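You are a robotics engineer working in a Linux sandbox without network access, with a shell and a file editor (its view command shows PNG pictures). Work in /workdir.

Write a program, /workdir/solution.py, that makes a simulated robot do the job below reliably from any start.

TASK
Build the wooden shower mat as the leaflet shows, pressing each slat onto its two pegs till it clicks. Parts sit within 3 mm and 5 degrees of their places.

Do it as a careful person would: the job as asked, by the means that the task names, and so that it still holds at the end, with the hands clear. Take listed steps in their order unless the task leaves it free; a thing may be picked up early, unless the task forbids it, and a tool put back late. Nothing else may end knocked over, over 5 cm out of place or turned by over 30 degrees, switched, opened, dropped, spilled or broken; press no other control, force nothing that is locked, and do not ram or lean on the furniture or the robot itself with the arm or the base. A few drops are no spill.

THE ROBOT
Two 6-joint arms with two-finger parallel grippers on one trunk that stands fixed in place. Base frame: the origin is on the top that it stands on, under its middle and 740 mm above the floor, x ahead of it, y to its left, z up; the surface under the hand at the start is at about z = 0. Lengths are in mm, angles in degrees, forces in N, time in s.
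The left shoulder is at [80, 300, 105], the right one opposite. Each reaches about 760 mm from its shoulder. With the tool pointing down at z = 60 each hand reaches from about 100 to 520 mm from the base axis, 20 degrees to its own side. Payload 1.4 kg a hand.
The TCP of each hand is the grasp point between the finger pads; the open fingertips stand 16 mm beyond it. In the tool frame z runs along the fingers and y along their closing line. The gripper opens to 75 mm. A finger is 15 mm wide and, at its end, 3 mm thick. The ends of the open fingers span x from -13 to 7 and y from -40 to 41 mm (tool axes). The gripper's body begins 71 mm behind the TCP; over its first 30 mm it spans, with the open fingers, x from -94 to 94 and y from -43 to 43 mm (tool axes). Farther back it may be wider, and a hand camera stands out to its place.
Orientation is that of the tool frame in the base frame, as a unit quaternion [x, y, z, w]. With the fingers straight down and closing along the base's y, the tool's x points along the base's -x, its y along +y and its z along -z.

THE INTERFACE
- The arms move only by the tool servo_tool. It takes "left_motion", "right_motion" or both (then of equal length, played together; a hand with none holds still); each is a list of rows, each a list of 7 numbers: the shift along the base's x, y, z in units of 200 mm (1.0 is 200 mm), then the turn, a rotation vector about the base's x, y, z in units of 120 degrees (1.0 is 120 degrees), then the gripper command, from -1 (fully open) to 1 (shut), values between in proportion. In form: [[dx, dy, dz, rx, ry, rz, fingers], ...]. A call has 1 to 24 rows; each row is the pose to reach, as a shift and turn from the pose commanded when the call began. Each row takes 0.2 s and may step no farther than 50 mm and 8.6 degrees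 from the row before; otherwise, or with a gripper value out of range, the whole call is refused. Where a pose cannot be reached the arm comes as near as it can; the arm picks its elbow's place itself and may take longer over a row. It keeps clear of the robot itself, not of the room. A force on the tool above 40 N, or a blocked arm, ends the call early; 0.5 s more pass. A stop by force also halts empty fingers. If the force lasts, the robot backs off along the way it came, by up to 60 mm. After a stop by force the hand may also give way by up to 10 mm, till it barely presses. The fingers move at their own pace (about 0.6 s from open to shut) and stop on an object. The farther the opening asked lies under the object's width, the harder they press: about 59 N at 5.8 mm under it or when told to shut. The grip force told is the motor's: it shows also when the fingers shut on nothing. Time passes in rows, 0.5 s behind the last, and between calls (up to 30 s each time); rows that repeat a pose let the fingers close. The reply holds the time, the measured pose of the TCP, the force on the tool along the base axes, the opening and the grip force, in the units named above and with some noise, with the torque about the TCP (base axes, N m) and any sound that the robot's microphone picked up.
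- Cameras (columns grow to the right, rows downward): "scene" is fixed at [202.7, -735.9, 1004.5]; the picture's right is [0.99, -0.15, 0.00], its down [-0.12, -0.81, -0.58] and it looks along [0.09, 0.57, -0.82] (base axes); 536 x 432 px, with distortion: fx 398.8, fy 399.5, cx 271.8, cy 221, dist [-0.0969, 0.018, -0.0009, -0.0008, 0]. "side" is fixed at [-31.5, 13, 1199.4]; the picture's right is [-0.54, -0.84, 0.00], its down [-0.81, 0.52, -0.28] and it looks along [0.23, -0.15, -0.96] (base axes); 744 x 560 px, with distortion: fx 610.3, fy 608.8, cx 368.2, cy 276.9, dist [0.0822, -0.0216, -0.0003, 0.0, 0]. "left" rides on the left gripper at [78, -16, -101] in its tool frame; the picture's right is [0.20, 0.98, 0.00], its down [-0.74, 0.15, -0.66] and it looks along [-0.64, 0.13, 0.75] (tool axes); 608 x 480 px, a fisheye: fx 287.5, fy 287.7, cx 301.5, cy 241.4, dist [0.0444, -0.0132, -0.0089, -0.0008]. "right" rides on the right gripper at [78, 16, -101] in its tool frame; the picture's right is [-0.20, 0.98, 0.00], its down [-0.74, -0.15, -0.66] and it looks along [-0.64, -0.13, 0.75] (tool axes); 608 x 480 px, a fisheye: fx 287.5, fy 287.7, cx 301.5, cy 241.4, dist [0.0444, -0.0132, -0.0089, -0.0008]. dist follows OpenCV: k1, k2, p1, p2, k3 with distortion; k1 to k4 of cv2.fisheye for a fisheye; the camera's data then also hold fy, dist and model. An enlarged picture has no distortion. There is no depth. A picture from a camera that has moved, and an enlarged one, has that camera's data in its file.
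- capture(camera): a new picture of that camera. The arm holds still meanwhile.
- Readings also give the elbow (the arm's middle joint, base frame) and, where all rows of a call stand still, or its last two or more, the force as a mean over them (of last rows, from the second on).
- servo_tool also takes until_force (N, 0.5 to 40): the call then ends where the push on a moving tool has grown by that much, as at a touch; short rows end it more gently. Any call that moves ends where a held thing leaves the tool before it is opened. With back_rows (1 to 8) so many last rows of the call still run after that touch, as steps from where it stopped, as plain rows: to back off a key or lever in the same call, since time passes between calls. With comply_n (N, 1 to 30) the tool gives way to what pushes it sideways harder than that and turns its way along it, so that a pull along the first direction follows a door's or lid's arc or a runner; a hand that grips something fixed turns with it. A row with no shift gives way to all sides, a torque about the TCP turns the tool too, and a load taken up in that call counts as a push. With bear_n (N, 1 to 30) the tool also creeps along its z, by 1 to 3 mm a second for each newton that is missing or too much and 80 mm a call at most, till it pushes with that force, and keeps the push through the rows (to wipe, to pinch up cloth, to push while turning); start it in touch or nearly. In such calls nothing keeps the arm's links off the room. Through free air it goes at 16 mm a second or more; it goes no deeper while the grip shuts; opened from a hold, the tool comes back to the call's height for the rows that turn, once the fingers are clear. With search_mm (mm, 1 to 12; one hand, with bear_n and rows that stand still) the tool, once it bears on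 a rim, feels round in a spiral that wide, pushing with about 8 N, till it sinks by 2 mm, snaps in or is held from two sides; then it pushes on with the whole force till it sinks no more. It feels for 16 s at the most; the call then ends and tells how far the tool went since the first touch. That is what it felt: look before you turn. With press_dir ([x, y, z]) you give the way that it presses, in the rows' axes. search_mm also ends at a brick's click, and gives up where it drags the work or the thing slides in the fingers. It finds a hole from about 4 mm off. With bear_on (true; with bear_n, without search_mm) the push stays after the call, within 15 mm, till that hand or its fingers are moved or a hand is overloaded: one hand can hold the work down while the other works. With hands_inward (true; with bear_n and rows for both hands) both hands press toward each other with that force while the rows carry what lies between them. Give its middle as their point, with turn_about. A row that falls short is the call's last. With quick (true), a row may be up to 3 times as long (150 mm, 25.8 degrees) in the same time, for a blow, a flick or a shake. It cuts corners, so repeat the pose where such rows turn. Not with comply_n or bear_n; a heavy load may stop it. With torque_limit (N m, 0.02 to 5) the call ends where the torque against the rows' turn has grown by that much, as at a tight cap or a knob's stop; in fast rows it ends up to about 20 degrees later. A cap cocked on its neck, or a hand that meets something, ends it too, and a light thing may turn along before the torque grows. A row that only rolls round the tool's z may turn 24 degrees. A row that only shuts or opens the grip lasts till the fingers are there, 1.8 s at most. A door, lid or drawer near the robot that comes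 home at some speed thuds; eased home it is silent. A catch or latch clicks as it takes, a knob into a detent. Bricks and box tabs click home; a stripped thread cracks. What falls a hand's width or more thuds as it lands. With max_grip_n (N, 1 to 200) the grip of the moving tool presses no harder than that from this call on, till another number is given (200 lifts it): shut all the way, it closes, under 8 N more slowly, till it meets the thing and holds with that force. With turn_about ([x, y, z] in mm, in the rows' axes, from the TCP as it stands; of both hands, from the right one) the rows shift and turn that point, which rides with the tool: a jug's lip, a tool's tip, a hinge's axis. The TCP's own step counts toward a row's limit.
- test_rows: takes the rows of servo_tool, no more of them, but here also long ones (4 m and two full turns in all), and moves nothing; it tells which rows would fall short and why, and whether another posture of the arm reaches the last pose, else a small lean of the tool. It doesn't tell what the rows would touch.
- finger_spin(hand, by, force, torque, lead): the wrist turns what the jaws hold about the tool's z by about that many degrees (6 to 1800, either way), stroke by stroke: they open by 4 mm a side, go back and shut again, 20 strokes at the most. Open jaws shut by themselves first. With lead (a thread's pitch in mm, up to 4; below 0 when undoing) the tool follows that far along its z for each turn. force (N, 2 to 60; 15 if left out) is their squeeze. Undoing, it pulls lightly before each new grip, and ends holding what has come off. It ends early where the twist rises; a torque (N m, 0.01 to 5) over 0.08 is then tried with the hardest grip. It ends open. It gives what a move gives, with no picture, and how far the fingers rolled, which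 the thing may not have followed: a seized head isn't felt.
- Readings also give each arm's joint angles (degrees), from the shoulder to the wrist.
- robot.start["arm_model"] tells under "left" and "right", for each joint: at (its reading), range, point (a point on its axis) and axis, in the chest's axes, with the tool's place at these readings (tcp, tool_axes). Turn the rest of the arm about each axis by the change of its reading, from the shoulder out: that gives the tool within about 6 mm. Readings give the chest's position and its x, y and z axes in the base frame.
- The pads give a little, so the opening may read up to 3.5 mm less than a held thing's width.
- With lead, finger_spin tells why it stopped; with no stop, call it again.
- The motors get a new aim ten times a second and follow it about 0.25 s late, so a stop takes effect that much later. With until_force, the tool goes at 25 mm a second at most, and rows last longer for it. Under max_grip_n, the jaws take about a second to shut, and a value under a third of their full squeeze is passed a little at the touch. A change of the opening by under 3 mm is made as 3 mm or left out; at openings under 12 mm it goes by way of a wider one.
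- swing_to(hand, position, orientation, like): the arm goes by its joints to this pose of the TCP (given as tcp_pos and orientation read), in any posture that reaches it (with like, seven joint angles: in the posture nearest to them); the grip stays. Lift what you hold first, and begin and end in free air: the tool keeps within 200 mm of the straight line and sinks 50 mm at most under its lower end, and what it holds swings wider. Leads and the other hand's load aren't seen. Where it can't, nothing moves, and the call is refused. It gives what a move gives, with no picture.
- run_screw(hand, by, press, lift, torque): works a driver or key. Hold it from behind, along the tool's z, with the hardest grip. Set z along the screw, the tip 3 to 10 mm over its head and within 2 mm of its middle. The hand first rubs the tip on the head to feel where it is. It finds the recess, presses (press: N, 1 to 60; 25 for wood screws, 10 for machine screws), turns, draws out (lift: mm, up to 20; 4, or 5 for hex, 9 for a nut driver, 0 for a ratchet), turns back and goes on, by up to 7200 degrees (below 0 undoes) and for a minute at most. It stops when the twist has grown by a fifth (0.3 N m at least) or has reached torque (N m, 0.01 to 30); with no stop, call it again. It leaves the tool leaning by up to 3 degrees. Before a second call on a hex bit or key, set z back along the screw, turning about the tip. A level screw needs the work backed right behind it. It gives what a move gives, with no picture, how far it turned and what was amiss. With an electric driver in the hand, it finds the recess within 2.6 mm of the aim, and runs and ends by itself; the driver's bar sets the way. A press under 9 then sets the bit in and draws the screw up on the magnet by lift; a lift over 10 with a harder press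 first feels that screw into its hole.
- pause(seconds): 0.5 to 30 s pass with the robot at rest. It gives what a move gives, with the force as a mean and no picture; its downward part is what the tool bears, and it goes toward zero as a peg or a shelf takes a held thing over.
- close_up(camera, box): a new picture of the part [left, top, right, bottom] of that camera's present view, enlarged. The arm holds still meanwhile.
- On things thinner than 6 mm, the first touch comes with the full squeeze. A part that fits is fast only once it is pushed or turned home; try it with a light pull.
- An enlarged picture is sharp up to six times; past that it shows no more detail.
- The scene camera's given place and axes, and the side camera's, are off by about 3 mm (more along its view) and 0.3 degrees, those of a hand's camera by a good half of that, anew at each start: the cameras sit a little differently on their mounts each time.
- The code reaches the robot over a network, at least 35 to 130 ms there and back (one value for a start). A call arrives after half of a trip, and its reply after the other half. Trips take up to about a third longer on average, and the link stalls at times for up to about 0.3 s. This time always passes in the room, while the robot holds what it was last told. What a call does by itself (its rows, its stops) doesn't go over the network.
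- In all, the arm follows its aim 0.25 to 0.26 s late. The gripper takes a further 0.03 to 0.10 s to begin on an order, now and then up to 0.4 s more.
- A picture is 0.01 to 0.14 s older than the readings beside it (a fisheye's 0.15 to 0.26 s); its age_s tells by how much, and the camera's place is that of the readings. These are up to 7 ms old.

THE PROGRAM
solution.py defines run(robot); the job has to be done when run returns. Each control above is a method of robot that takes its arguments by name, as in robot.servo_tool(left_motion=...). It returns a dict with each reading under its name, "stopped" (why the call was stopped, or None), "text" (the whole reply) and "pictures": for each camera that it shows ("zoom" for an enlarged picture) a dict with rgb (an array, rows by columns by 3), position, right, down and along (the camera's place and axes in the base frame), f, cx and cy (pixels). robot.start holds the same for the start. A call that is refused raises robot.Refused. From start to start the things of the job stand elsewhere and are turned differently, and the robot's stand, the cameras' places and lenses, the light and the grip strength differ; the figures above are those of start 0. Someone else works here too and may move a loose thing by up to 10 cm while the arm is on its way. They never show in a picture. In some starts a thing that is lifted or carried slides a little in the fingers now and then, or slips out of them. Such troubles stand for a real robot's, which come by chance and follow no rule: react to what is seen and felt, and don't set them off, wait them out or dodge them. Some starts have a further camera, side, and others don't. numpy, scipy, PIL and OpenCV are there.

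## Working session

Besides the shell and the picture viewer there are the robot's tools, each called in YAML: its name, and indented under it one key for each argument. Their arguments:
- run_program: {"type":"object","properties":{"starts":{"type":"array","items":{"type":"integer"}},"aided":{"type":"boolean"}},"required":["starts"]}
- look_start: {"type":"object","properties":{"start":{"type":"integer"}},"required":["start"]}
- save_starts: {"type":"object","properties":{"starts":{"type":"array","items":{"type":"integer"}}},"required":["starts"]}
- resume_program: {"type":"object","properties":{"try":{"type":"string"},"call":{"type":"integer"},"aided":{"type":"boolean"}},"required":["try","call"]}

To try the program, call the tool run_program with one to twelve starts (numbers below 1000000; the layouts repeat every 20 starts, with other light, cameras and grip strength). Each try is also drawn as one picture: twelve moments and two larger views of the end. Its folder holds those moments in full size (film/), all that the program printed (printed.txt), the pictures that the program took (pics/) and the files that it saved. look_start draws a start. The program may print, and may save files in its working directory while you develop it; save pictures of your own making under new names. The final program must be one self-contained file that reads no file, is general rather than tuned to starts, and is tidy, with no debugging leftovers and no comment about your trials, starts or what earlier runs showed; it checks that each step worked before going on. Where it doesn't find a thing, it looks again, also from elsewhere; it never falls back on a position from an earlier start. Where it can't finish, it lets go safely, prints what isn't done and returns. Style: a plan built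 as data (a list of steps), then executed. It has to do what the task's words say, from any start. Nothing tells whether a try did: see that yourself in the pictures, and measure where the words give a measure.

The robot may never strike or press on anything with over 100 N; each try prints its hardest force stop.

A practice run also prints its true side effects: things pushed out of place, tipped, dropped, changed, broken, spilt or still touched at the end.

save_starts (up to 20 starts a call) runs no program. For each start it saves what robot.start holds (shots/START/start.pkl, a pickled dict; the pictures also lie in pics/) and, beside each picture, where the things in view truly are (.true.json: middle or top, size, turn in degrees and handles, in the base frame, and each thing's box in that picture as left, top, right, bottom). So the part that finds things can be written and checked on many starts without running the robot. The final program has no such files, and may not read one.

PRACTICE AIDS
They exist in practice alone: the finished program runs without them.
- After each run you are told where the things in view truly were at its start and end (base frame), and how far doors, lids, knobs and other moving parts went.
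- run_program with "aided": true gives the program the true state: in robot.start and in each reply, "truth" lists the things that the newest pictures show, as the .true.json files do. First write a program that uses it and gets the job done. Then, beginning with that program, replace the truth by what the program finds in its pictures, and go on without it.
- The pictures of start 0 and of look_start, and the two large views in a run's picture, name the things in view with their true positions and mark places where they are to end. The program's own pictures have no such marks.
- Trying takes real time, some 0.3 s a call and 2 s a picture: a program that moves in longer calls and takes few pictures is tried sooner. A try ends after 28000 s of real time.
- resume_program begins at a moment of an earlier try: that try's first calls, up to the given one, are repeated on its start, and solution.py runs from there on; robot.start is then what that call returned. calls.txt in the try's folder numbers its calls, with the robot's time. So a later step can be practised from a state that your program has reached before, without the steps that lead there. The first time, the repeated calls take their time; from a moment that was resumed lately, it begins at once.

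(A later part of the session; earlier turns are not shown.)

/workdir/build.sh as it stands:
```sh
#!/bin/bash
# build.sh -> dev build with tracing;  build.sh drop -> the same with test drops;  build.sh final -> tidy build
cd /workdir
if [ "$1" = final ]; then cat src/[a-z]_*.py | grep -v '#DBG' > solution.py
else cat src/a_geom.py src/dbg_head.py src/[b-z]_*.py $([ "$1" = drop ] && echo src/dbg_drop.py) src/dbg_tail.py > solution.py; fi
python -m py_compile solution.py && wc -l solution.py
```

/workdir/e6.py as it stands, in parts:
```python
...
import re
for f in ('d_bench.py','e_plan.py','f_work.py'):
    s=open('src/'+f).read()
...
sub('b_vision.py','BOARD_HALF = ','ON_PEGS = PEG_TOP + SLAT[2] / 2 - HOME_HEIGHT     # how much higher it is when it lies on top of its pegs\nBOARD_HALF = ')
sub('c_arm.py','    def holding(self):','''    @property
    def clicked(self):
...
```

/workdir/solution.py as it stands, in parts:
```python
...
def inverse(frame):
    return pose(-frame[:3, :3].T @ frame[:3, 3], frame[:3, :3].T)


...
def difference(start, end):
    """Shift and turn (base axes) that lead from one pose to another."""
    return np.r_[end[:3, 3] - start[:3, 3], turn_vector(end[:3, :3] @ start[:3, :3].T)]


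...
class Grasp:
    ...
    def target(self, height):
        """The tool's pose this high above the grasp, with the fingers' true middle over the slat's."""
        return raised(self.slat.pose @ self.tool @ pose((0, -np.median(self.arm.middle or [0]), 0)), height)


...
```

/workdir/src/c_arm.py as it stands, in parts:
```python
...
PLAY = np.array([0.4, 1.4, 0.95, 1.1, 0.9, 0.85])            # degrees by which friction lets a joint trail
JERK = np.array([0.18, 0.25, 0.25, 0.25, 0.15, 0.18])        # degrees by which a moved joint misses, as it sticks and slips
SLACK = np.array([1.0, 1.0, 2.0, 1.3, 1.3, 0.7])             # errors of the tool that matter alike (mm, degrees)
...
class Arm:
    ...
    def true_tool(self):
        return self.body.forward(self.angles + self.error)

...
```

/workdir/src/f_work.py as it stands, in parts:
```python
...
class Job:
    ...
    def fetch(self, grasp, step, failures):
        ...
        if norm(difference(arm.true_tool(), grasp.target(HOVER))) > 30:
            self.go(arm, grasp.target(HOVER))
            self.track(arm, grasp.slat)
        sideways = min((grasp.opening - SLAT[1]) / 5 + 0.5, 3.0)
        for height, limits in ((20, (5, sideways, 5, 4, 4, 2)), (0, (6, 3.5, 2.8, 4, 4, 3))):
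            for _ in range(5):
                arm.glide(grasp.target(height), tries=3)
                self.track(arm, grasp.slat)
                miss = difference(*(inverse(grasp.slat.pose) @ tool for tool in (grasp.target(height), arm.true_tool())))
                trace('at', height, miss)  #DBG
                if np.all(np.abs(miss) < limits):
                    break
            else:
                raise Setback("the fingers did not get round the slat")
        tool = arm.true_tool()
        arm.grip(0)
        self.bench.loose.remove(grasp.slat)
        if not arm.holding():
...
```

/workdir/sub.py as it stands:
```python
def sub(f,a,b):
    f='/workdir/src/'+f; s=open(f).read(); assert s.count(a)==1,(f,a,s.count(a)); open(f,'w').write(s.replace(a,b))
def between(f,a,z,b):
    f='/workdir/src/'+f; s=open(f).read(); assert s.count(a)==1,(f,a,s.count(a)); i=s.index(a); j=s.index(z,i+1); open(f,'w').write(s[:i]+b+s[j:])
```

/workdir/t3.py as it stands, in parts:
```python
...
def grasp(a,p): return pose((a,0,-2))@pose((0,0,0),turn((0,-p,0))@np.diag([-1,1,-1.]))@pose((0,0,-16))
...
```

```bash
cd /workdir && cat > e.py <<'EOF'
from sub import sub
sub('c_arm.py', "# degrees by which a moved joint misses, as it sticks and slips", "# degrees by which a joint that sticks and slips misses")
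sub('f_work.py', """                miss = difference(*(inverse(grasp.slat.pose) @ tool for tool in (grasp.target(height), arm.true_tool())))
""", """                to_slat = inverse(grasp.slat.pose)
                miss = difference(to_slat @ grasp.target(height), to_slat @ arm.true_tool())
""")
EOF
python e.py && ./build.sh final && awk 'length > 120 {print FILENAME": "FNR": "length}' solution.py; cp solution.py old/final_a.py; rm -rf old/src8; cp -r src old/src8; df -h /workdir | tail -1; du -sh runs
```

```text
1563 solution.py
/dev/vda        252G  6.1G   76G   8% /
4.0G	runs
```

run_program:
  starts: [103,104,107,108,113,114,116,119,121,127,133,136]

```text
start 103: the program ran to its end; ended at 680 s after 391 calls; force stops 0; side effects: none; picture: runs/016_start103/film.png
truly, at the start (base frame, mm): cream slat middle [290.0, 220.0, 20.0], turned 0.0 degrees; cream slat middle [290.0, -286.0, 20.0], turned 0.0 degrees; cream slat middle [488.0, 402.0, 20.0], turned -98.0 degrees; cream slat middle [453.0, -210.0, 20.0], turned 0.0 degrees; orange slat middle [357.0, 395.0, 20.0], turned -18.0 degrees; orange slat middle [236.0, -203.0, 20.0], turned -19.0 degrees; orange slat middle [453.0, 296.0, 20.0], turned 0.0 degrees; orange slat middle [432.0, -416.0, 20.0], turned -128.0 degrees; brown slat middle [240.0, 305.0, 20.0], turned -178.0 degrees; brown slat middle [220.0, -372.0, 20.0], turned -1.0 degrees; brown slat middle [453.0, 220.0, 20.0], turned 0.0 degrees; brown slat middle [453.0, -286.0, 20.0], turned 0.0 degrees; drainage grid middle [370.0, 5.0, 20.0], turned -90.0 degrees; shower mat kit board middle [370.0, 5.0, 10.0], turned -90.0 degrees; leaflet middle [640.0, 5.0, 133.0], turned -90.0 degrees
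truly, at the end (base frame, mm): cream slat middle [343.0, 81.0, 27.0], turned -91.0 degrees; cream slat middle [293.0, -21.0, 27.0], turned 0.0 degrees; cream slat middle [445.0, 31.0, 27.0], turned 180.0 degrees; cream slat middle [395.0, -71.0, 27.0], turned 90.0 degrees; orange slat middle [293.0, 81.0, 27.0], turned -90.0 degrees; orange slat middle [293.0, -71.0, 27.0], turned 0.0 degrees; orange slat middle [445.0, 81.0, 27.0], turned 0.0 degrees; orange slat middle [445.0, -71.0, 27.0], turned -90.0 degrees; brown slat middle [243.0, 81.0, 27.0], turned 90.0 degrees; brown slat middle [495.0, -71.0, 27.0], turned -90.0 degrees; brown slat middle [445.0, 131.0, 27.0], turned 0.0 degrees; brown slat middle [293.0, -121.0, 27.0], turned 0.0 degrees
All twelve slats clicked home.

start 104: the program ran to its end; ended at 734 s after 448 calls; force stops 0; side effects: none; picture: runs/016_start104/film.png
truly, at the start (base frame, mm): cream slat middle [290.0, 220.0, 20.0], turned 0.0 degrees; cream slat middle [244.0, -277.0, 20.0], turned -8.0 degrees; cream slat middle [458.0, 417.0, 20.0], turned 80.0 degrees; cream slat middle [453.0, -210.0, 20.0], turned 0.0 degrees; orange slat middle [217.0, 391.0, 20.0], turned 31.0 degrees; orange slat middle [290.0, -210.0, 20.0], turned 0.0 degrees; orange slat middle [453.0, 296.0, 20.0], turned 0.0 degrees; orange slat middle [504.0, -409.0, 20.0], turned -137.0 degrees; brown slat middle [342.0, 330.0, 20.0], turned 94.0 degrees; brown slat middle [319.0, -423.0, 20.0], turned -6.0 degrees; brown slat middle [453.0, 220.0, 20.0], turned 0.0 degrees; brown slat middle [453.0, -286.0, 20.0], turned 0.0 degrees; drainage grid middle [370.0, 5.0, 20.0], turned -90.0 degrees; shower mat kit board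 middle [370.0, 5.0, 10.0], turned -90.0 degrees; leaflet middle [640.0, 5.0, 133.0], turned -90.0 degrees
truly, at the end (base frame, mm): cream slat middle [343.0, 82.0, 27.0], turned -90.0 degrees; cream slat middle [293.0, -20.0, 27.0], turned 0.0 degrees; cream slat middle [445.0, 32.0, 27.0], turned 0.0 degrees; cream slat middle [395.0, -70.0, 27.0], turned 90.0 degrees; orange slat middle [293.0, 82.0, 27.0], turned -90.0 degrees; orange slat middle [293.0, -70.0, 27.0], turned 0.0 degrees; orange slat middle [445.0, 82.0, 27.0], turned 0.0 degrees; orange slat middle [445.0, -70.0, 27.0], turned -90.0 degrees; brown slat middle [243.0, 82.0, 27.0], turned -90.0 degrees; brown slat middle [293.0, -120.0, 27.0], turned 0.0 degrees; brown slat middle [445.0, 132.0, 27.0], turned 0.0 degrees; brown slat middle [495.0, -70.0, 27.0], turned 91.0 degrees
All twelve slats clicked home.

start 107: the program ran to its end; ended at 754 s after 441 calls; force stops 0; side effects: none; picture: runs/016_start107/film.png
truly, at the start (base frame, mm): cream slat middle [290.0, 170.0, 20.0], turned 0.0 degrees; cream slat middle [280.0, -302.0, 20.0], turned 96.0 degrees; cream slat middle [478.0, 394.0, 19.0], turned 118.0 degrees; cream slat middle [453.0, -260.0, 20.0], turned 0.0 degrees; orange slat middle [290.0, 322.0, 20.0], turned 0.0 degrees; orange slat middle [470.0, -491.0, 17.0], turned -19.0 degrees; orange slat middle [453.0, 246.0, 20.0], turned 0.0 degrees; orange slat middle [453.0, -412.0, 20.0], turned 0.0 degrees; brown slat middle [290.0, 246.0, 20.0], turned 0.0 degrees; brown slat middle [212.0, -467.0, 20.0], turned -28.0 degrees; brown slat middle [453.0, 170.0, 20.0], turned 0.0 degrees; brown slat middle [453.0, -336.0, 20.0],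 turned 0.0 degrees; drainage grid middle [370.0, -45.0, 20.0], turned -90.0 degrees; shower mat kit board middle [370.0, -45.0, 10.0], turned -90.0 degrees; leaflet middle [644.0, -73.0, 133.0], turned -91.0 degrees
truly, at the end (base frame, mm): cream slat middle [343.0, 31.0, 27.0], turned -90.0 degrees; cream slat middle [396.0, -121.0, 27.0], turned -90.0 degrees; cream slat middle [445.0, -19.0, 27.0], turned -180.0 degrees; cream slat middle [294.0, -71.0, 27.0], turned 0.0 degrees; orange slat middle [293.0, 31.0, 27.0], turned -90.0 degrees; orange slat middle [446.0, -121.0, 27.0], turned 90.0 degrees; orange slat middle [445.0, 31.0, 27.0], turned 0.0 degrees; orange slat middle [294.0, -121.0, 27.0], turned 0.0 degrees; brown slat middle [243.0, 31.0, 27.0], turned -90.0 degrees; brown slat middle [294.0, -171.0, 27.0], turned 0.0 degrees; brown slat middle [445.0, 81.0, 27.0], turned 0.0 degrees; brown slat middle [496.0, -121.0, 27.0], turned 90.0 degrees
All twelve slats clicked home.

start 108: the program ran to its end; ended at 747 s after 463 calls; force stops 0; side effects: none; picture: runs/016_start108/film.png
truly, at the start (base frame, mm): cream slat middle [290.0, 220.0, 20.0], turned 0.0 degrees; cream slat middle [290.0, -286.0, 20.0], turned 0.0 degrees; cream slat middle [482.0, 422.0, 20.0], turned -3.0 degrees; cream slat middle [453.0, -210.0, 20.0], turned 0.0 degrees; orange slat middle [236.0, 397.0, 20.0], turned 177.0 degrees; orange slat middle [248.0, -226.0, 20.0], turned 175.0 degrees; orange slat middle [462.0, 289.0, 20.0], turned 178.0 degrees; orange slat middle [445.0, -431.0, 19.0], turned -69.0 degrees; brown slat middle [223.0, 298.0, 20.0], turned 166.0 degrees; brown slat middle [240.0, -420.0, 20.0],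 turned 0.0 degrees; brown slat middle [453.0, 220.0, 20.0], turned 0.0 degrees; brown slat middle [453.0, -286.0, 20.0], turned 0.0 degrees; drainage grid middle [370.0, 5.0, 20.0], turned -90.0 degrees; shower mat kit board middle [370.0, 5.0, 10.0], turned -90.0 degrees; leaflet middle [640.0, 5.0, 133.0], turned -90.0 degrees
truly, at the end (base frame, mm): cream slat middle [343.0, 81.0, 27.0], turned -90.0 degrees; cream slat middle [293.0, -21.0, 27.0], turned 0.0 degrees; cream slat middle [445.0, 31.0, 27.0], turned 0.0 degrees; cream slat middle [395.0, -71.0, 27.0], turned 90.0 degrees; orange slat middle [293.0, 81.0, 27.0], turned 90.0 degrees; orange slat middle [293.0, -71.0, 27.0], turned -180.0 degrees; orange slat middle [445.0, 81.0, 27.0], turned -180.0 degrees; orange slat middle [445.0, -71.0, 27.0], turned 90.0 degrees; brown slat middle [243.0, 81.0, 27.0], turned 90.0 degrees; brown slat middle [293.0, -121.0, 27.0], turned 0.0 degrees; brown slat middle [445.0, 131.0, 27.0], turned 0.0 degrees; brown slat middle [495.0, -71.0, 27.0], turned 90.0 degrees
orange slat, near right: stopped in row 7 (right hand): the held thing left the tool; the commanded pose is now the measured one
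brown slat, far right: stopped in row 5 (right hand): the held thing left the tool; the commanded pose is now the measured one
All twelve slats clicked home.

start 113: the program ran to its end; ended at 751 s after 457 calls; force stops 0; side effects: none; picture: runs/016_start113/film.png
truly, at the start (base frame, mm): cream slat middle [290.0, 320.0, 20.0], turned 0.0 degrees; cream slat middle [223.0, -244.0, 20.0], turned 98.0 degrees; cream slat middle [437.0, 533.0, 20.0], turned 139.0 degrees; cream slat middle [453.0, -110.0, 20.0], turned 0.0 degrees; orange slat middle [231.0, 510.0, 20.0], turned -135.0 degrees; orange slat middle [290.0, -110.0, 20.0], turned 0.0 degrees; orange slat middle [472.0, 402.0, 20.0], turned -8.0 degrees; orange slat middle [493.0, -302.0, 20.0], turned 137.0 degrees; brown slat middle [216.0, 404.0, 20.0], turned -5.0 degrees; brown slat middle [318.0, -308.0, 20.0], turned 60.0 degrees; brown slat middle [453.0, 320.0, 20.0], turned 0.0 degrees; brown slat middle [453.0, -186.0, 20.0], turned 0.0 degrees; drainage grid middle [370.0, 105.0, 20.0], turned -90.0 degrees; shower mat kit board middle [370.0, 105.0, 10.0], turned -90.0 degrees
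truly, at the end (base frame, mm): cream slat middle [343.0, 181.0, 27.0], turned -90.0 degrees; cream slat middle [293.0, 79.0, 27.0], turned 0.0 degrees; cream slat middle [445.0, 131.0, 27.0], turned -180.0 degrees; cream slat middle [395.0, 29.0, 27.0], turned 90.0 degrees; orange slat middle [293.0, 181.0, 27.0], turned 90.0 degrees; orange slat middle [293.0, 29.0, 27.0], turned 0.0 degrees; orange slat middle [445.0, 181.0, 27.0], turned 0.0 degrees; orange slat middle [445.0, 29.0, 27.0], turned -90.0 degrees; brown slat middle [243.0, 181.0, 27.0], turned -90.0 degrees; brown slat middle [495.0, 29.0, 27.0], turned 90.0 degrees; brown slat middle [445.0, 231.0, 27.0], turned 0.0 degrees; brown slat middle [293.0, -21.0, 27.0], turned 0.0 degrees
All twelve slats clicked home.

start 114: the program ran to its end; ended at 774 s after 444 calls; force stops 0; side effects: none; picture: runs/016_start114/film.png
truly, at the start (base frame, mm): cream slat middle [290.0, 220.0, 20.0], turned 0.0 degrees; cream slat middle [290.0, -286.0, 20.0], turned 0.0 degrees; cream slat middle [440.0, 400.0, 20.0], turned -136.0 degrees; cream slat middle [407.0, -218.0, 20.0], turned -5.0 degrees; orange slat middle [269.0, 447.0, 18.0], turned 101.0 degrees; orange slat middle [216.0, -201.0, 20.0], turned 18.0 degrees; orange slat middle [453.0, 296.0, 20.0], turned 0.0 degrees; orange slat middle [453.0, -362.0, 20.0], turned 0.0 degrees; brown slat middle [228.0, 302.0, 20.0], turned -165.0 degrees; brown slat middle [226.0, -355.0, 20.0], turned 2.0 degrees; brown slat middle [453.0, 220.0, 20.0], turned 0.0 degrees; brown slat middle [426.0, -419.0, 20.0], turned -177.0 degrees; drainage grid middle [370.0, 5.0, 20.0], turned -90.0 degrees; shower mat kit board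 middle [370.0, 5.0, 10.0], turned -90.0 degrees; leaflet middle [645.0, -19.0, 133.0], turned -89.0 degrees
truly, at the end (base frame, mm): cream slat middle [343.0, 82.0, 27.0], turned -90.0 degrees; cream slat middle [293.0, -20.0, 27.0], turned 0.0 degrees; cream slat middle [445.0, 32.0, 27.0], turned -180.0 degrees; cream slat middle [395.0, -70.0, 27.0], turned 90.0 degrees; orange slat middle [293.0, 82.0, 27.0], turned -90.0 degrees; orange slat middle [293.0, -70.0, 27.0], turned 0.0 degrees; orange slat middle [445.0, 82.0, 27.0], turned 0.0 degrees; orange slat middle [445.0, -70.0, 27.0], turned 90.0 degrees; brown slat middle [243.0, 82.0, 27.0], turned 89.0 degrees; brown slat middle [495.0, -70.0, 27.0], turned -90.0 degrees; brown slat middle [445.0, 132.0, 27.0], turned 0.0 degrees; brown slat middle [293.0, -120.0, 27.0], turned 180.0 degrees
cream slat, far left: the slat is not where it was seen
orange slat, far right: stopped in row 7 (right hand): the held thing left the tool; the commanded pose is now the measured one
All twelve slats clicked home.

start 116: the program ran to its end; ended at 707 s after 426 calls; force stops 0; side effects: none; picture: runs/016_start116/film.png
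truly, at the start (base frame, mm): cream slat middle [255.0, 232.0, 20.0], turned -178.0 degrees; cream slat middle [240.0, -290.0, 20.0], turned -14.0 degrees; cream slat middle [418.0, 402.0, 20.0], turned 20.0 degrees; cream slat middle [453.0, -210.0, 20.0], turned 0.0 degrees; orange slat middle [207.0, 402.0, 20.0], turned 36.0 degrees; orange slat middle [290.0, -210.0, 20.0], turned 0.0 degrees; orange slat middle [453.0, 296.0, 20.0], turned 0.0 degrees; orange slat middle [520.0, -390.0, 20.0], turned -122.0 degrees; brown slat middle [290.0, 296.0, 20.0], turned 0.0 degrees; brown slat middle [297.0, -415.0, 20.0], turned 162.0 degrees; brown slat middle [453.0, 220.0, 20.0], turned 0.0 degrees; brown slat middle [453.0, -286.0, 20.0], turned 0.0 degrees; drainage grid middle [370.0, 5.0, 20.0], turned -90.0 degrees; shower mat kit board middle [370.0, 5.0, 10.0], turned -90.0 degrees; leaflet middle [647.0, -10.0, 133.0], turned -90.0 degrees
truly, at the end (base frame, mm): cream slat middle [343.0, 81.0, 27.0], turned 90.0 degrees; cream slat middle [293.0, -21.0, 27.0], turned 0.0 degrees; cream slat middle [445.0, 31.0, 27.0], turned 0.0 degrees; cream slat middle [395.0, -71.0, 27.0], turned 90.0 degrees; orange slat middle [293.0, 81.0, 27.0], turned -90.0 degrees; orange slat middle [293.0, -71.0, 27.0], turned 0.0 degrees; orange slat middle [445.0, 81.0, 27.0], turned 0.0 degrees; orange slat middle [445.0, -71.0, 27.0], turned -90.0 degrees; brown slat middle [243.0, 81.0, 27.0], turned -90.0 degrees; brown slat middle [293.0, -121.0, 27.0], turned -180.0 degrees; brown slat middle [445.0, 131.0, 27.0], turned 0.0 degrees; brown slat middle [495.0, -71.0, 27.0], turned 90.0 degrees
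All twelve slats clicked home.

start 119: the program ran to its end; ended at 833 s after 459 calls; force stops 0; side effects: none; picture: runs/016_start119/film.png
truly, at the start (base frame, mm): cream slat middle [290.0, 220.0, 20.0], turned 0.0 degrees; cream slat middle [290.0, -286.0, 20.0], turned 0.0 degrees; cream slat middle [475.0, 438.0, 20.0], turned -79.0 degrees; cream slat middle [453.0, -210.0, 20.0], turned 0.0 degrees; orange slat middle [215.0, 397.0, 20.0], turned -162.0 degrees; orange slat middle [220.0, -201.0, 20.0], turned 5.0 degrees; orange slat middle [453.0, 296.0, 20.0], turned 0.0 degrees; orange slat middle [430.0, -391.0, 20.0], turned 95.0 degrees; brown slat middle [290.0, 296.0, 20.0], turned 0.0 degrees; brown slat middle [516.0, -393.0, 20.0], turned 107.0 degrees; brown slat middle [453.0, 220.0, 20.0], turned 0.0 degrees; brown slat middle [453.0, -286.0, 20.0], turned 0.0 degrees; drainage grid middle [370.0, 5.0, 20.0], turned -90.0 degrees; shower mat kit board middle [370.0, 5.0, 10.0], turned -90.0 degrees; leaflet middle [644.0, 7.0, 133.0], turned -91.0 degrees; hand grip middle [585.0, 365.0, -242.0], turned 0.0 degrees
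truly, at the end (base frame, mm): cream slat middle [343.0, 81.0, 27.0], turned -90.0 degrees; cream slat middle [293.0, -21.0, 27.0], turned 0.0 degrees; cream slat middle [445.0, 32.0, 27.0], turned -180.0 degrees; cream slat middle [395.0, -70.0, 27.0], turned 91.0 degrees; orange slat middle [293.0, 81.0, 27.0], turned 90.0 degrees; orange slat middle [293.0, -71.0, 27.0], turned 0.0 degrees; orange slat middle [445.0, 82.0, 27.0], turned 0.0 degrees; orange slat middle [445.0, -70.0, 27.0], turned -90.0 degrees; brown slat middle [243.0, 81.0, 27.0], turned -90.0 degrees; brown slat middle [495.0, -70.0, 27.0], turned -90.0 degrees; brown slat middle [445.0, 132.0, 27.0], turned 0.0 degrees; brown slat middle [293.0, -121.0, 27.0], turned 0.0 degrees
All twelve slats clicked home.

start 121: the program ran to its end; ended at 758 s after 455 calls; force stops 0; side effects: none; picture: runs/016_start121/film.png
truly, at the start (base frame, mm): cream slat middle [290.0, 220.0, 20.0], turned 0.0 degrees; cream slat middle [230.0, -291.0, 20.0], turned -11.0 degrees; cream slat middle [510.0, 439.0, 19.0], turned 153.0 degrees; cream slat middle [453.0, -210.0, 20.0], turned 0.0 degrees; orange slat middle [212.0, 437.0, 20.0], turned 21.0 degrees; orange slat middle [243.0, -208.0, 20.0], turned 179.0 degrees; orange slat middle [487.0, 330.0, 20.0], turned -177.0 degrees; orange slat middle [474.0, -377.0, 20.0], turned 17.0 degrees; brown slat middle [290.0, 296.0, 20.0], turned 0.0 degrees; brown slat middle [243.0, -391.0, 20.0], turned 2.0 degrees; brown slat middle [453.0, 220.0, 20.0], turned 0.0 degrees; brown slat middle [518.0, -284.0, 20.0], turned 163.0 degrees; drainage grid middle [370.0, 5.0, 20.0], turned -90.0 degrees; shower mat kit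 board middle [370.0, 5.0, 10.0], turned -90.0 degrees; leaflet middle [642.0, 12.0, 133.0], turned -90.0 degrees
truly, at the end (base frame, mm): cream slat middle [343.0, 81.0, 27.0], turned -90.0 degrees; cream slat middle [293.0, -21.0, 27.0], turned 0.0 degrees; cream slat middle [445.0, 32.0, 27.0], turned -180.0 degrees; cream slat middle [395.0, -70.0, 27.0], turned 91.0 degrees; orange slat middle [293.0, 81.0, 27.0], turned -90.0 degrees; orange slat middle [293.0, -71.0, 27.0], turned -180.0 degrees; orange slat middle [445.0, 82.0, 27.0], turned -180.0 degrees; orange slat middle [445.0, -70.0, 27.0], turned 90.0 degrees; brown slat middle [243.0, 81.0, 27.0], turned -90.0 degrees; brown slat middle [293.0, -121.0, 27.0], turned 0.0 degrees; brown slat middle [445.0, 132.0, 27.0], turned 1.0 degrees; brown slat middle [495.0, -70.0, 27.0], turned -90.0 degrees
orange slat, near right: stopped in row 5 (right hand): the held thing left the tool; the commanded pose is now the measured one
All twelve slats clicked home.

start 127: the program ran to its end; ended at 717 s after 418 calls; force stops 0; side effects: none; picture: runs/016_start127/film.png
truly, at the start (base frame, mm): cream slat middle [290.0, 170.0, 20.0], turned 0.0 degrees; cream slat middle [280.0, -302.0, 20.0], turned 96.0 degrees; cream slat middle [478.0, 394.0, 19.0], turned 118.0 degrees; cream slat middle [453.0, -260.0, 20.0], turned 0.0 degrees; orange slat middle [290.0, 322.0, 20.0], turned 0.0 degrees; orange slat middle [470.0, -491.0, 17.0], turned -19.0 degrees; orange slat middle [453.0, 246.0, 20.0], turned 0.0 degrees; orange slat middle [453.0, -412.0, 20.0], turned 0.0 degrees; brown slat middle [290.0, 246.0, 20.0], turned 0.0 degrees; brown slat middle [212.0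, -467.0, 20.0], turned -28.0 degrees; brown slat middle [453.0, 170.0, 20.0], turned 0.0 degrees; brown slat middle [453.0, -336.0, 20.0], turned 0.0 degrees; drainage grid middle [370.0, -45.0, 20.0], turned -90.0 degrees; shower mat kit board middle [370.0, -45.0, 10.0], turned -90.0 degrees; leaflet middle [644.0, -73.0, 133.0], turned -91.0 degrees
truly, at the end (base frame, mm): cream slat middle [343.0, 31.0, 27.0], turned -90.0 degrees; cream slat middle [395.0, -121.0, 27.0], turned -90.0 degrees; cream slat middle [445.0, -19.0, 27.0], turned -180.0 degrees; cream slat middle [293.0, -71.0, 27.0], turned 0.0 degrees; orange slat middle [293.0, 31.0, 27.0], turned -90.0 degrees; orange slat middle [445.0, -121.0, 27.0], turned 91.0 degrees; orange slat middle [445.0, 31.0, 27.0], turned 0.0 degrees; orange slat middle [293.0, -121.0, 27.0], turned 0.0 degrees; brown slat middle [243.0, 31.0, 27.0], turned -90.0 degrees; brown slat middle [293.0, -171.0, 27.0], turned 0.0 degrees; brown slat middle [445.0, 81.0, 27.0], turned 0.0 degrees; brown slat middle [495.0, -121.0, 27.0], turned 90.0 degrees; tape strip middle [439.0, 810.0, 97.0], its own corners [[417.0, 797.0, 124.0], [438.0, 785.0, 124.0], [460.0, 822.0, 69.0], [439.0, 834.0, 69.0]], 73% lying open
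All twelve slats clicked home.

start 133: the program ran to its end; ended at 850 s after 437 calls; force stops 0; side effects: none; picture: runs/016_start133/film.png
truly, at the start (base frame, mm): cream slat middle [290.0, 320.0, 20.0], turned 0.0 degrees; cream slat middle [223.0, -244.0, 20.0], turned 98.0 degrees; cream slat middle [437.0, 533.0, 20.0], turned 139.0 degrees; cream slat middle [453.0, -110.0, 20.0], turned 0.0 degrees; orange slat middle [231.0, 510.0, 20.0], turned -135.0 degrees; orange slat middle [290.0, -110.0, 20.0], turned 0.0 degrees; orange slat middle [472.0, 402.0, 20.0], turned -8.0 degrees; orange slat middle [493.0, -302.0, 20.0], turned 137.0 degrees; brown slat middle [216.0, 404.0, 20.0], turned -5.0 degrees; brown slat middle [318.0, -308.0, 20.0], turned 60.0 degrees; brown slat middle [453.0, 320.0, 20.0], turned 0.0 degrees; brown slat middle [453.0, -186.0, 20.0], turned 0.0 degrees; drainage grid middle [370.0, 105.0, 20.0], turned -90.0 degrees; shower mat kit board middle [370.0, 105.0, 10.0], turned -90.0 degrees
truly, at the end (base frame, mm): cream slat middle [343.0, 181.0, 27.0], turned -90.0 degrees; cream slat middle [396.0, 29.0, 27.0], turned 90.0 degrees; cream slat middle [446.0, 131.0, 27.0], turned -180.0 degrees; cream slat middle [294.0, 79.0, 27.0], turned 1.0 degrees; orange slat middle [293.0, 181.0, 27.0], turned 90.0 degrees; orange slat middle [294.0, 29.0, 27.0], turned 0.0 degrees; orange slat middle [445.0, 181.0, 27.0], turned 0.0 degrees; orange slat middle [446.0, 29.0, 27.0], turned -90.0 degrees; brown slat middle [243.0, 181.0, 27.0], turned -90.0 degrees; brown slat middle [294.0, -21.0, 27.0], turned 0.0 degrees; brown slat middle [445.0, 231.0, 27.0], turned 0.0 degrees; brown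 slat middle [496.0, 29.0, 27.0], turned 90.0 degrees
brown slat, far left: the slat was lost from sight
All twelve slats clicked home.

start 136: the program ran to its end; ended at 697 s after 425 calls; force stops 0; side effects: none; picture: runs/016_start136/film.png
truly, at the start (base frame, mm): cream slat middle [255.0, 232.0, 20.0], turned -178.0 degrees; cream slat middle [240.0, -290.0, 20.0], turned -14.0 degrees; cream slat middle [418.0, 402.0, 20.0], turned 20.0 degrees; cream slat middle [453.0, -210.0, 20.0], turned 0.0 degrees; orange slat middle [207.0, 402.0, 20.0], turned 36.0 degrees; orange slat middle [290.0, -210.0, 20.0], turned 0.0 degrees; orange slat middle [453.0, 296.0, 20.0], turned 0.0 degrees; orange slat middle [520.0, -390.0, 20.0], turned -122.0 degrees; brown slat middle [290.0, 296.0, 20.0], turned 0.0 degrees; brown slat middle [297.0, -415.0, 20.0], turned 162.0 degrees; brown slat middle [453.0, 220.0, 20.0], turned 0.0 degrees; brown slat middle [453.0, -286.0, 20.0], turned 0.0 degrees; drainage grid middle [370.0, 5.0, 20.0], turned -90.0 degrees; shower mat kit board middle [370.0, 5.0, 10.0], turned -90.0 degrees; leaflet middle [647.0, -10.0, 133.0], turned -90.0 degrees
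truly, at the end (base frame, mm): cream slat middle [344.0, 82.0, 27.0], turned 90.0 degrees; cream slat middle [294.0, -20.0, 27.0], turned 0.0 degrees; cream slat middle [446.0, 32.0, 27.0], turned 0.0 degrees; cream slat middle [396.0, -70.0, 27.0], turned 90.0 degrees; orange slat middle [294.0, 82.0, 27.0], turned -90.0 degrees; orange slat middle [294.0, -70.0, 27.0], turned 0.0 degrees; orange slat middle [446.0, 82.0, 27.0], turned 0.0 degrees; orange slat middle [446.0, -70.0, 27.0], turned -90.0 degrees; brown slat middle [244.0, 82.0, 27.0], turned -90.0 degrees; brown slat middle [294.0, -120.0, 27.0], turned 180.0 degrees; brown slat middle [446.0, 132.0, 27.0], turned 1.0 degrees; brown slat middle [496.0, -70.0, 27.0], turned 90.0 degrees
All twelve slats clicked home.
```

View /workdir/runs/016_start108/film.png

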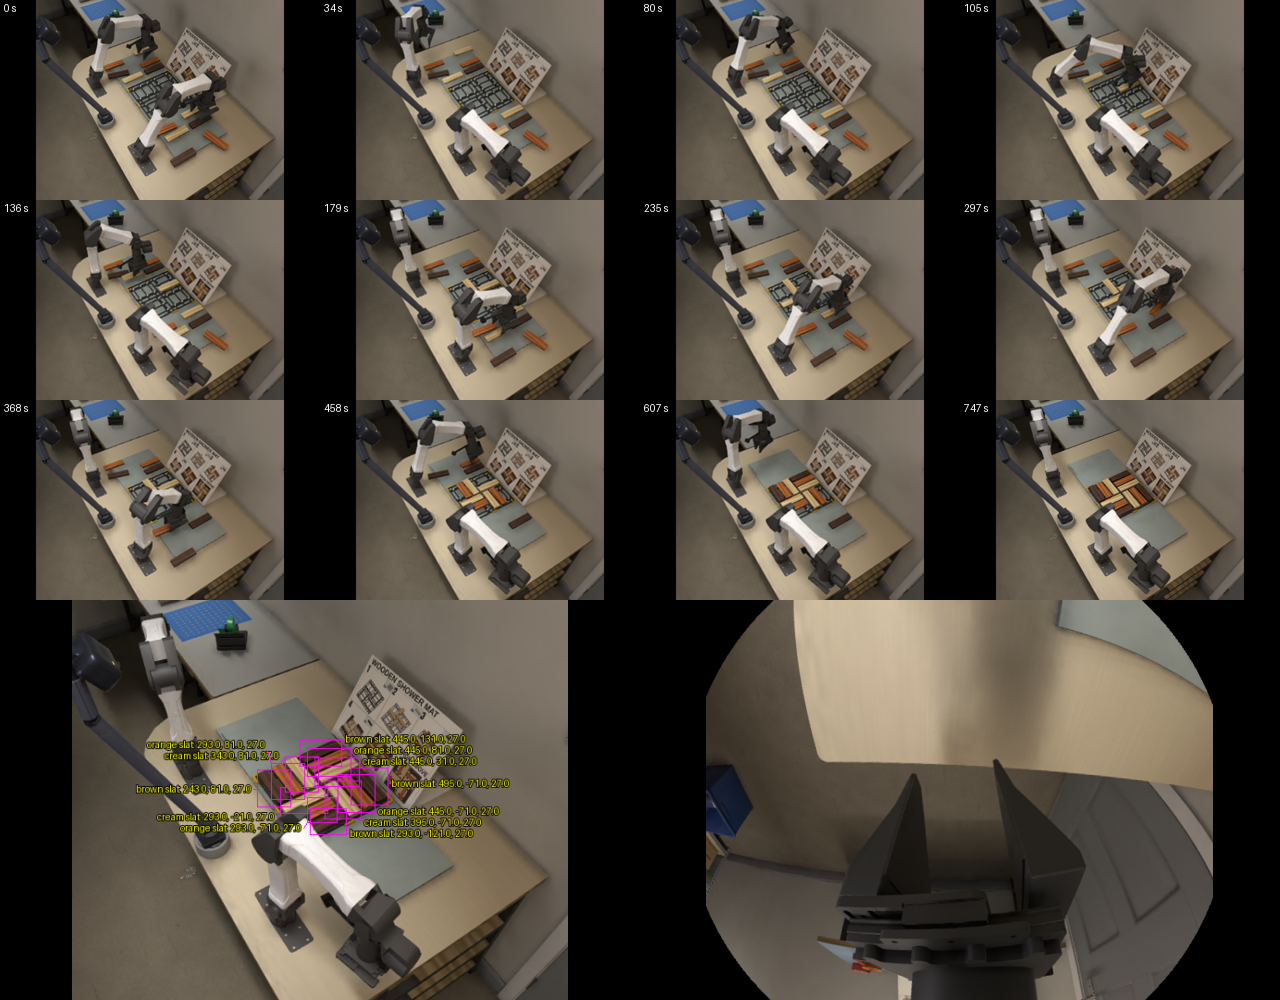

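```bash
cd /workdir && ls runs/016_start108 && cat runs/016_start108/printed.txt && grep -n -i "left the tool" runs/016_start*/calls.txt | cut -c1-220
```

```text
calls.txt
film
film.png
pics
printed.txt
solution.py
orange slat, near right: stopped in row 7 (right hand): the held thing left the tool; the commanded pose is now the measured one
brown slat, far right: stopped in row 5 (right hand): the held thing left the tool; the commanded pose is now the measured one
All twelve slats clicked home.
```

```bash
cd /workdir && ls v/*leaf* *leaf* 2>/dev/null | head; ls runs/016_start108/pics | head -20; sed -n 1,12p runs/016_start108/calls.txt | cut -c1-200
```

```text
000_left.json
000_left.png
000_right.json
000_right.png
000_scene.json
000_scene.png
000_side.json
000_side.png
007_zoom.json
007_zoom.png
008_zoom.json
008_zoom.png
009_zoom.json
009_zoom.png
010_zoom.json
010_zoom.png
011_zoom.json
011_zoom.png
012_zoom.json
012_zoom.png
1 5.3 s servo_tool
2 6.9 s servo_tool
3 12.1 s servo_tool
4 13.6 s servo_tool
5 13.7 s close_up
6 13.8 s close_up
7 13.8 s close_up
8 14.1 s close_up
9 14.2 s close_up
10 14.3 s close_up
11 26.3 s servo_tool
12 28.5 s servo_tool
```

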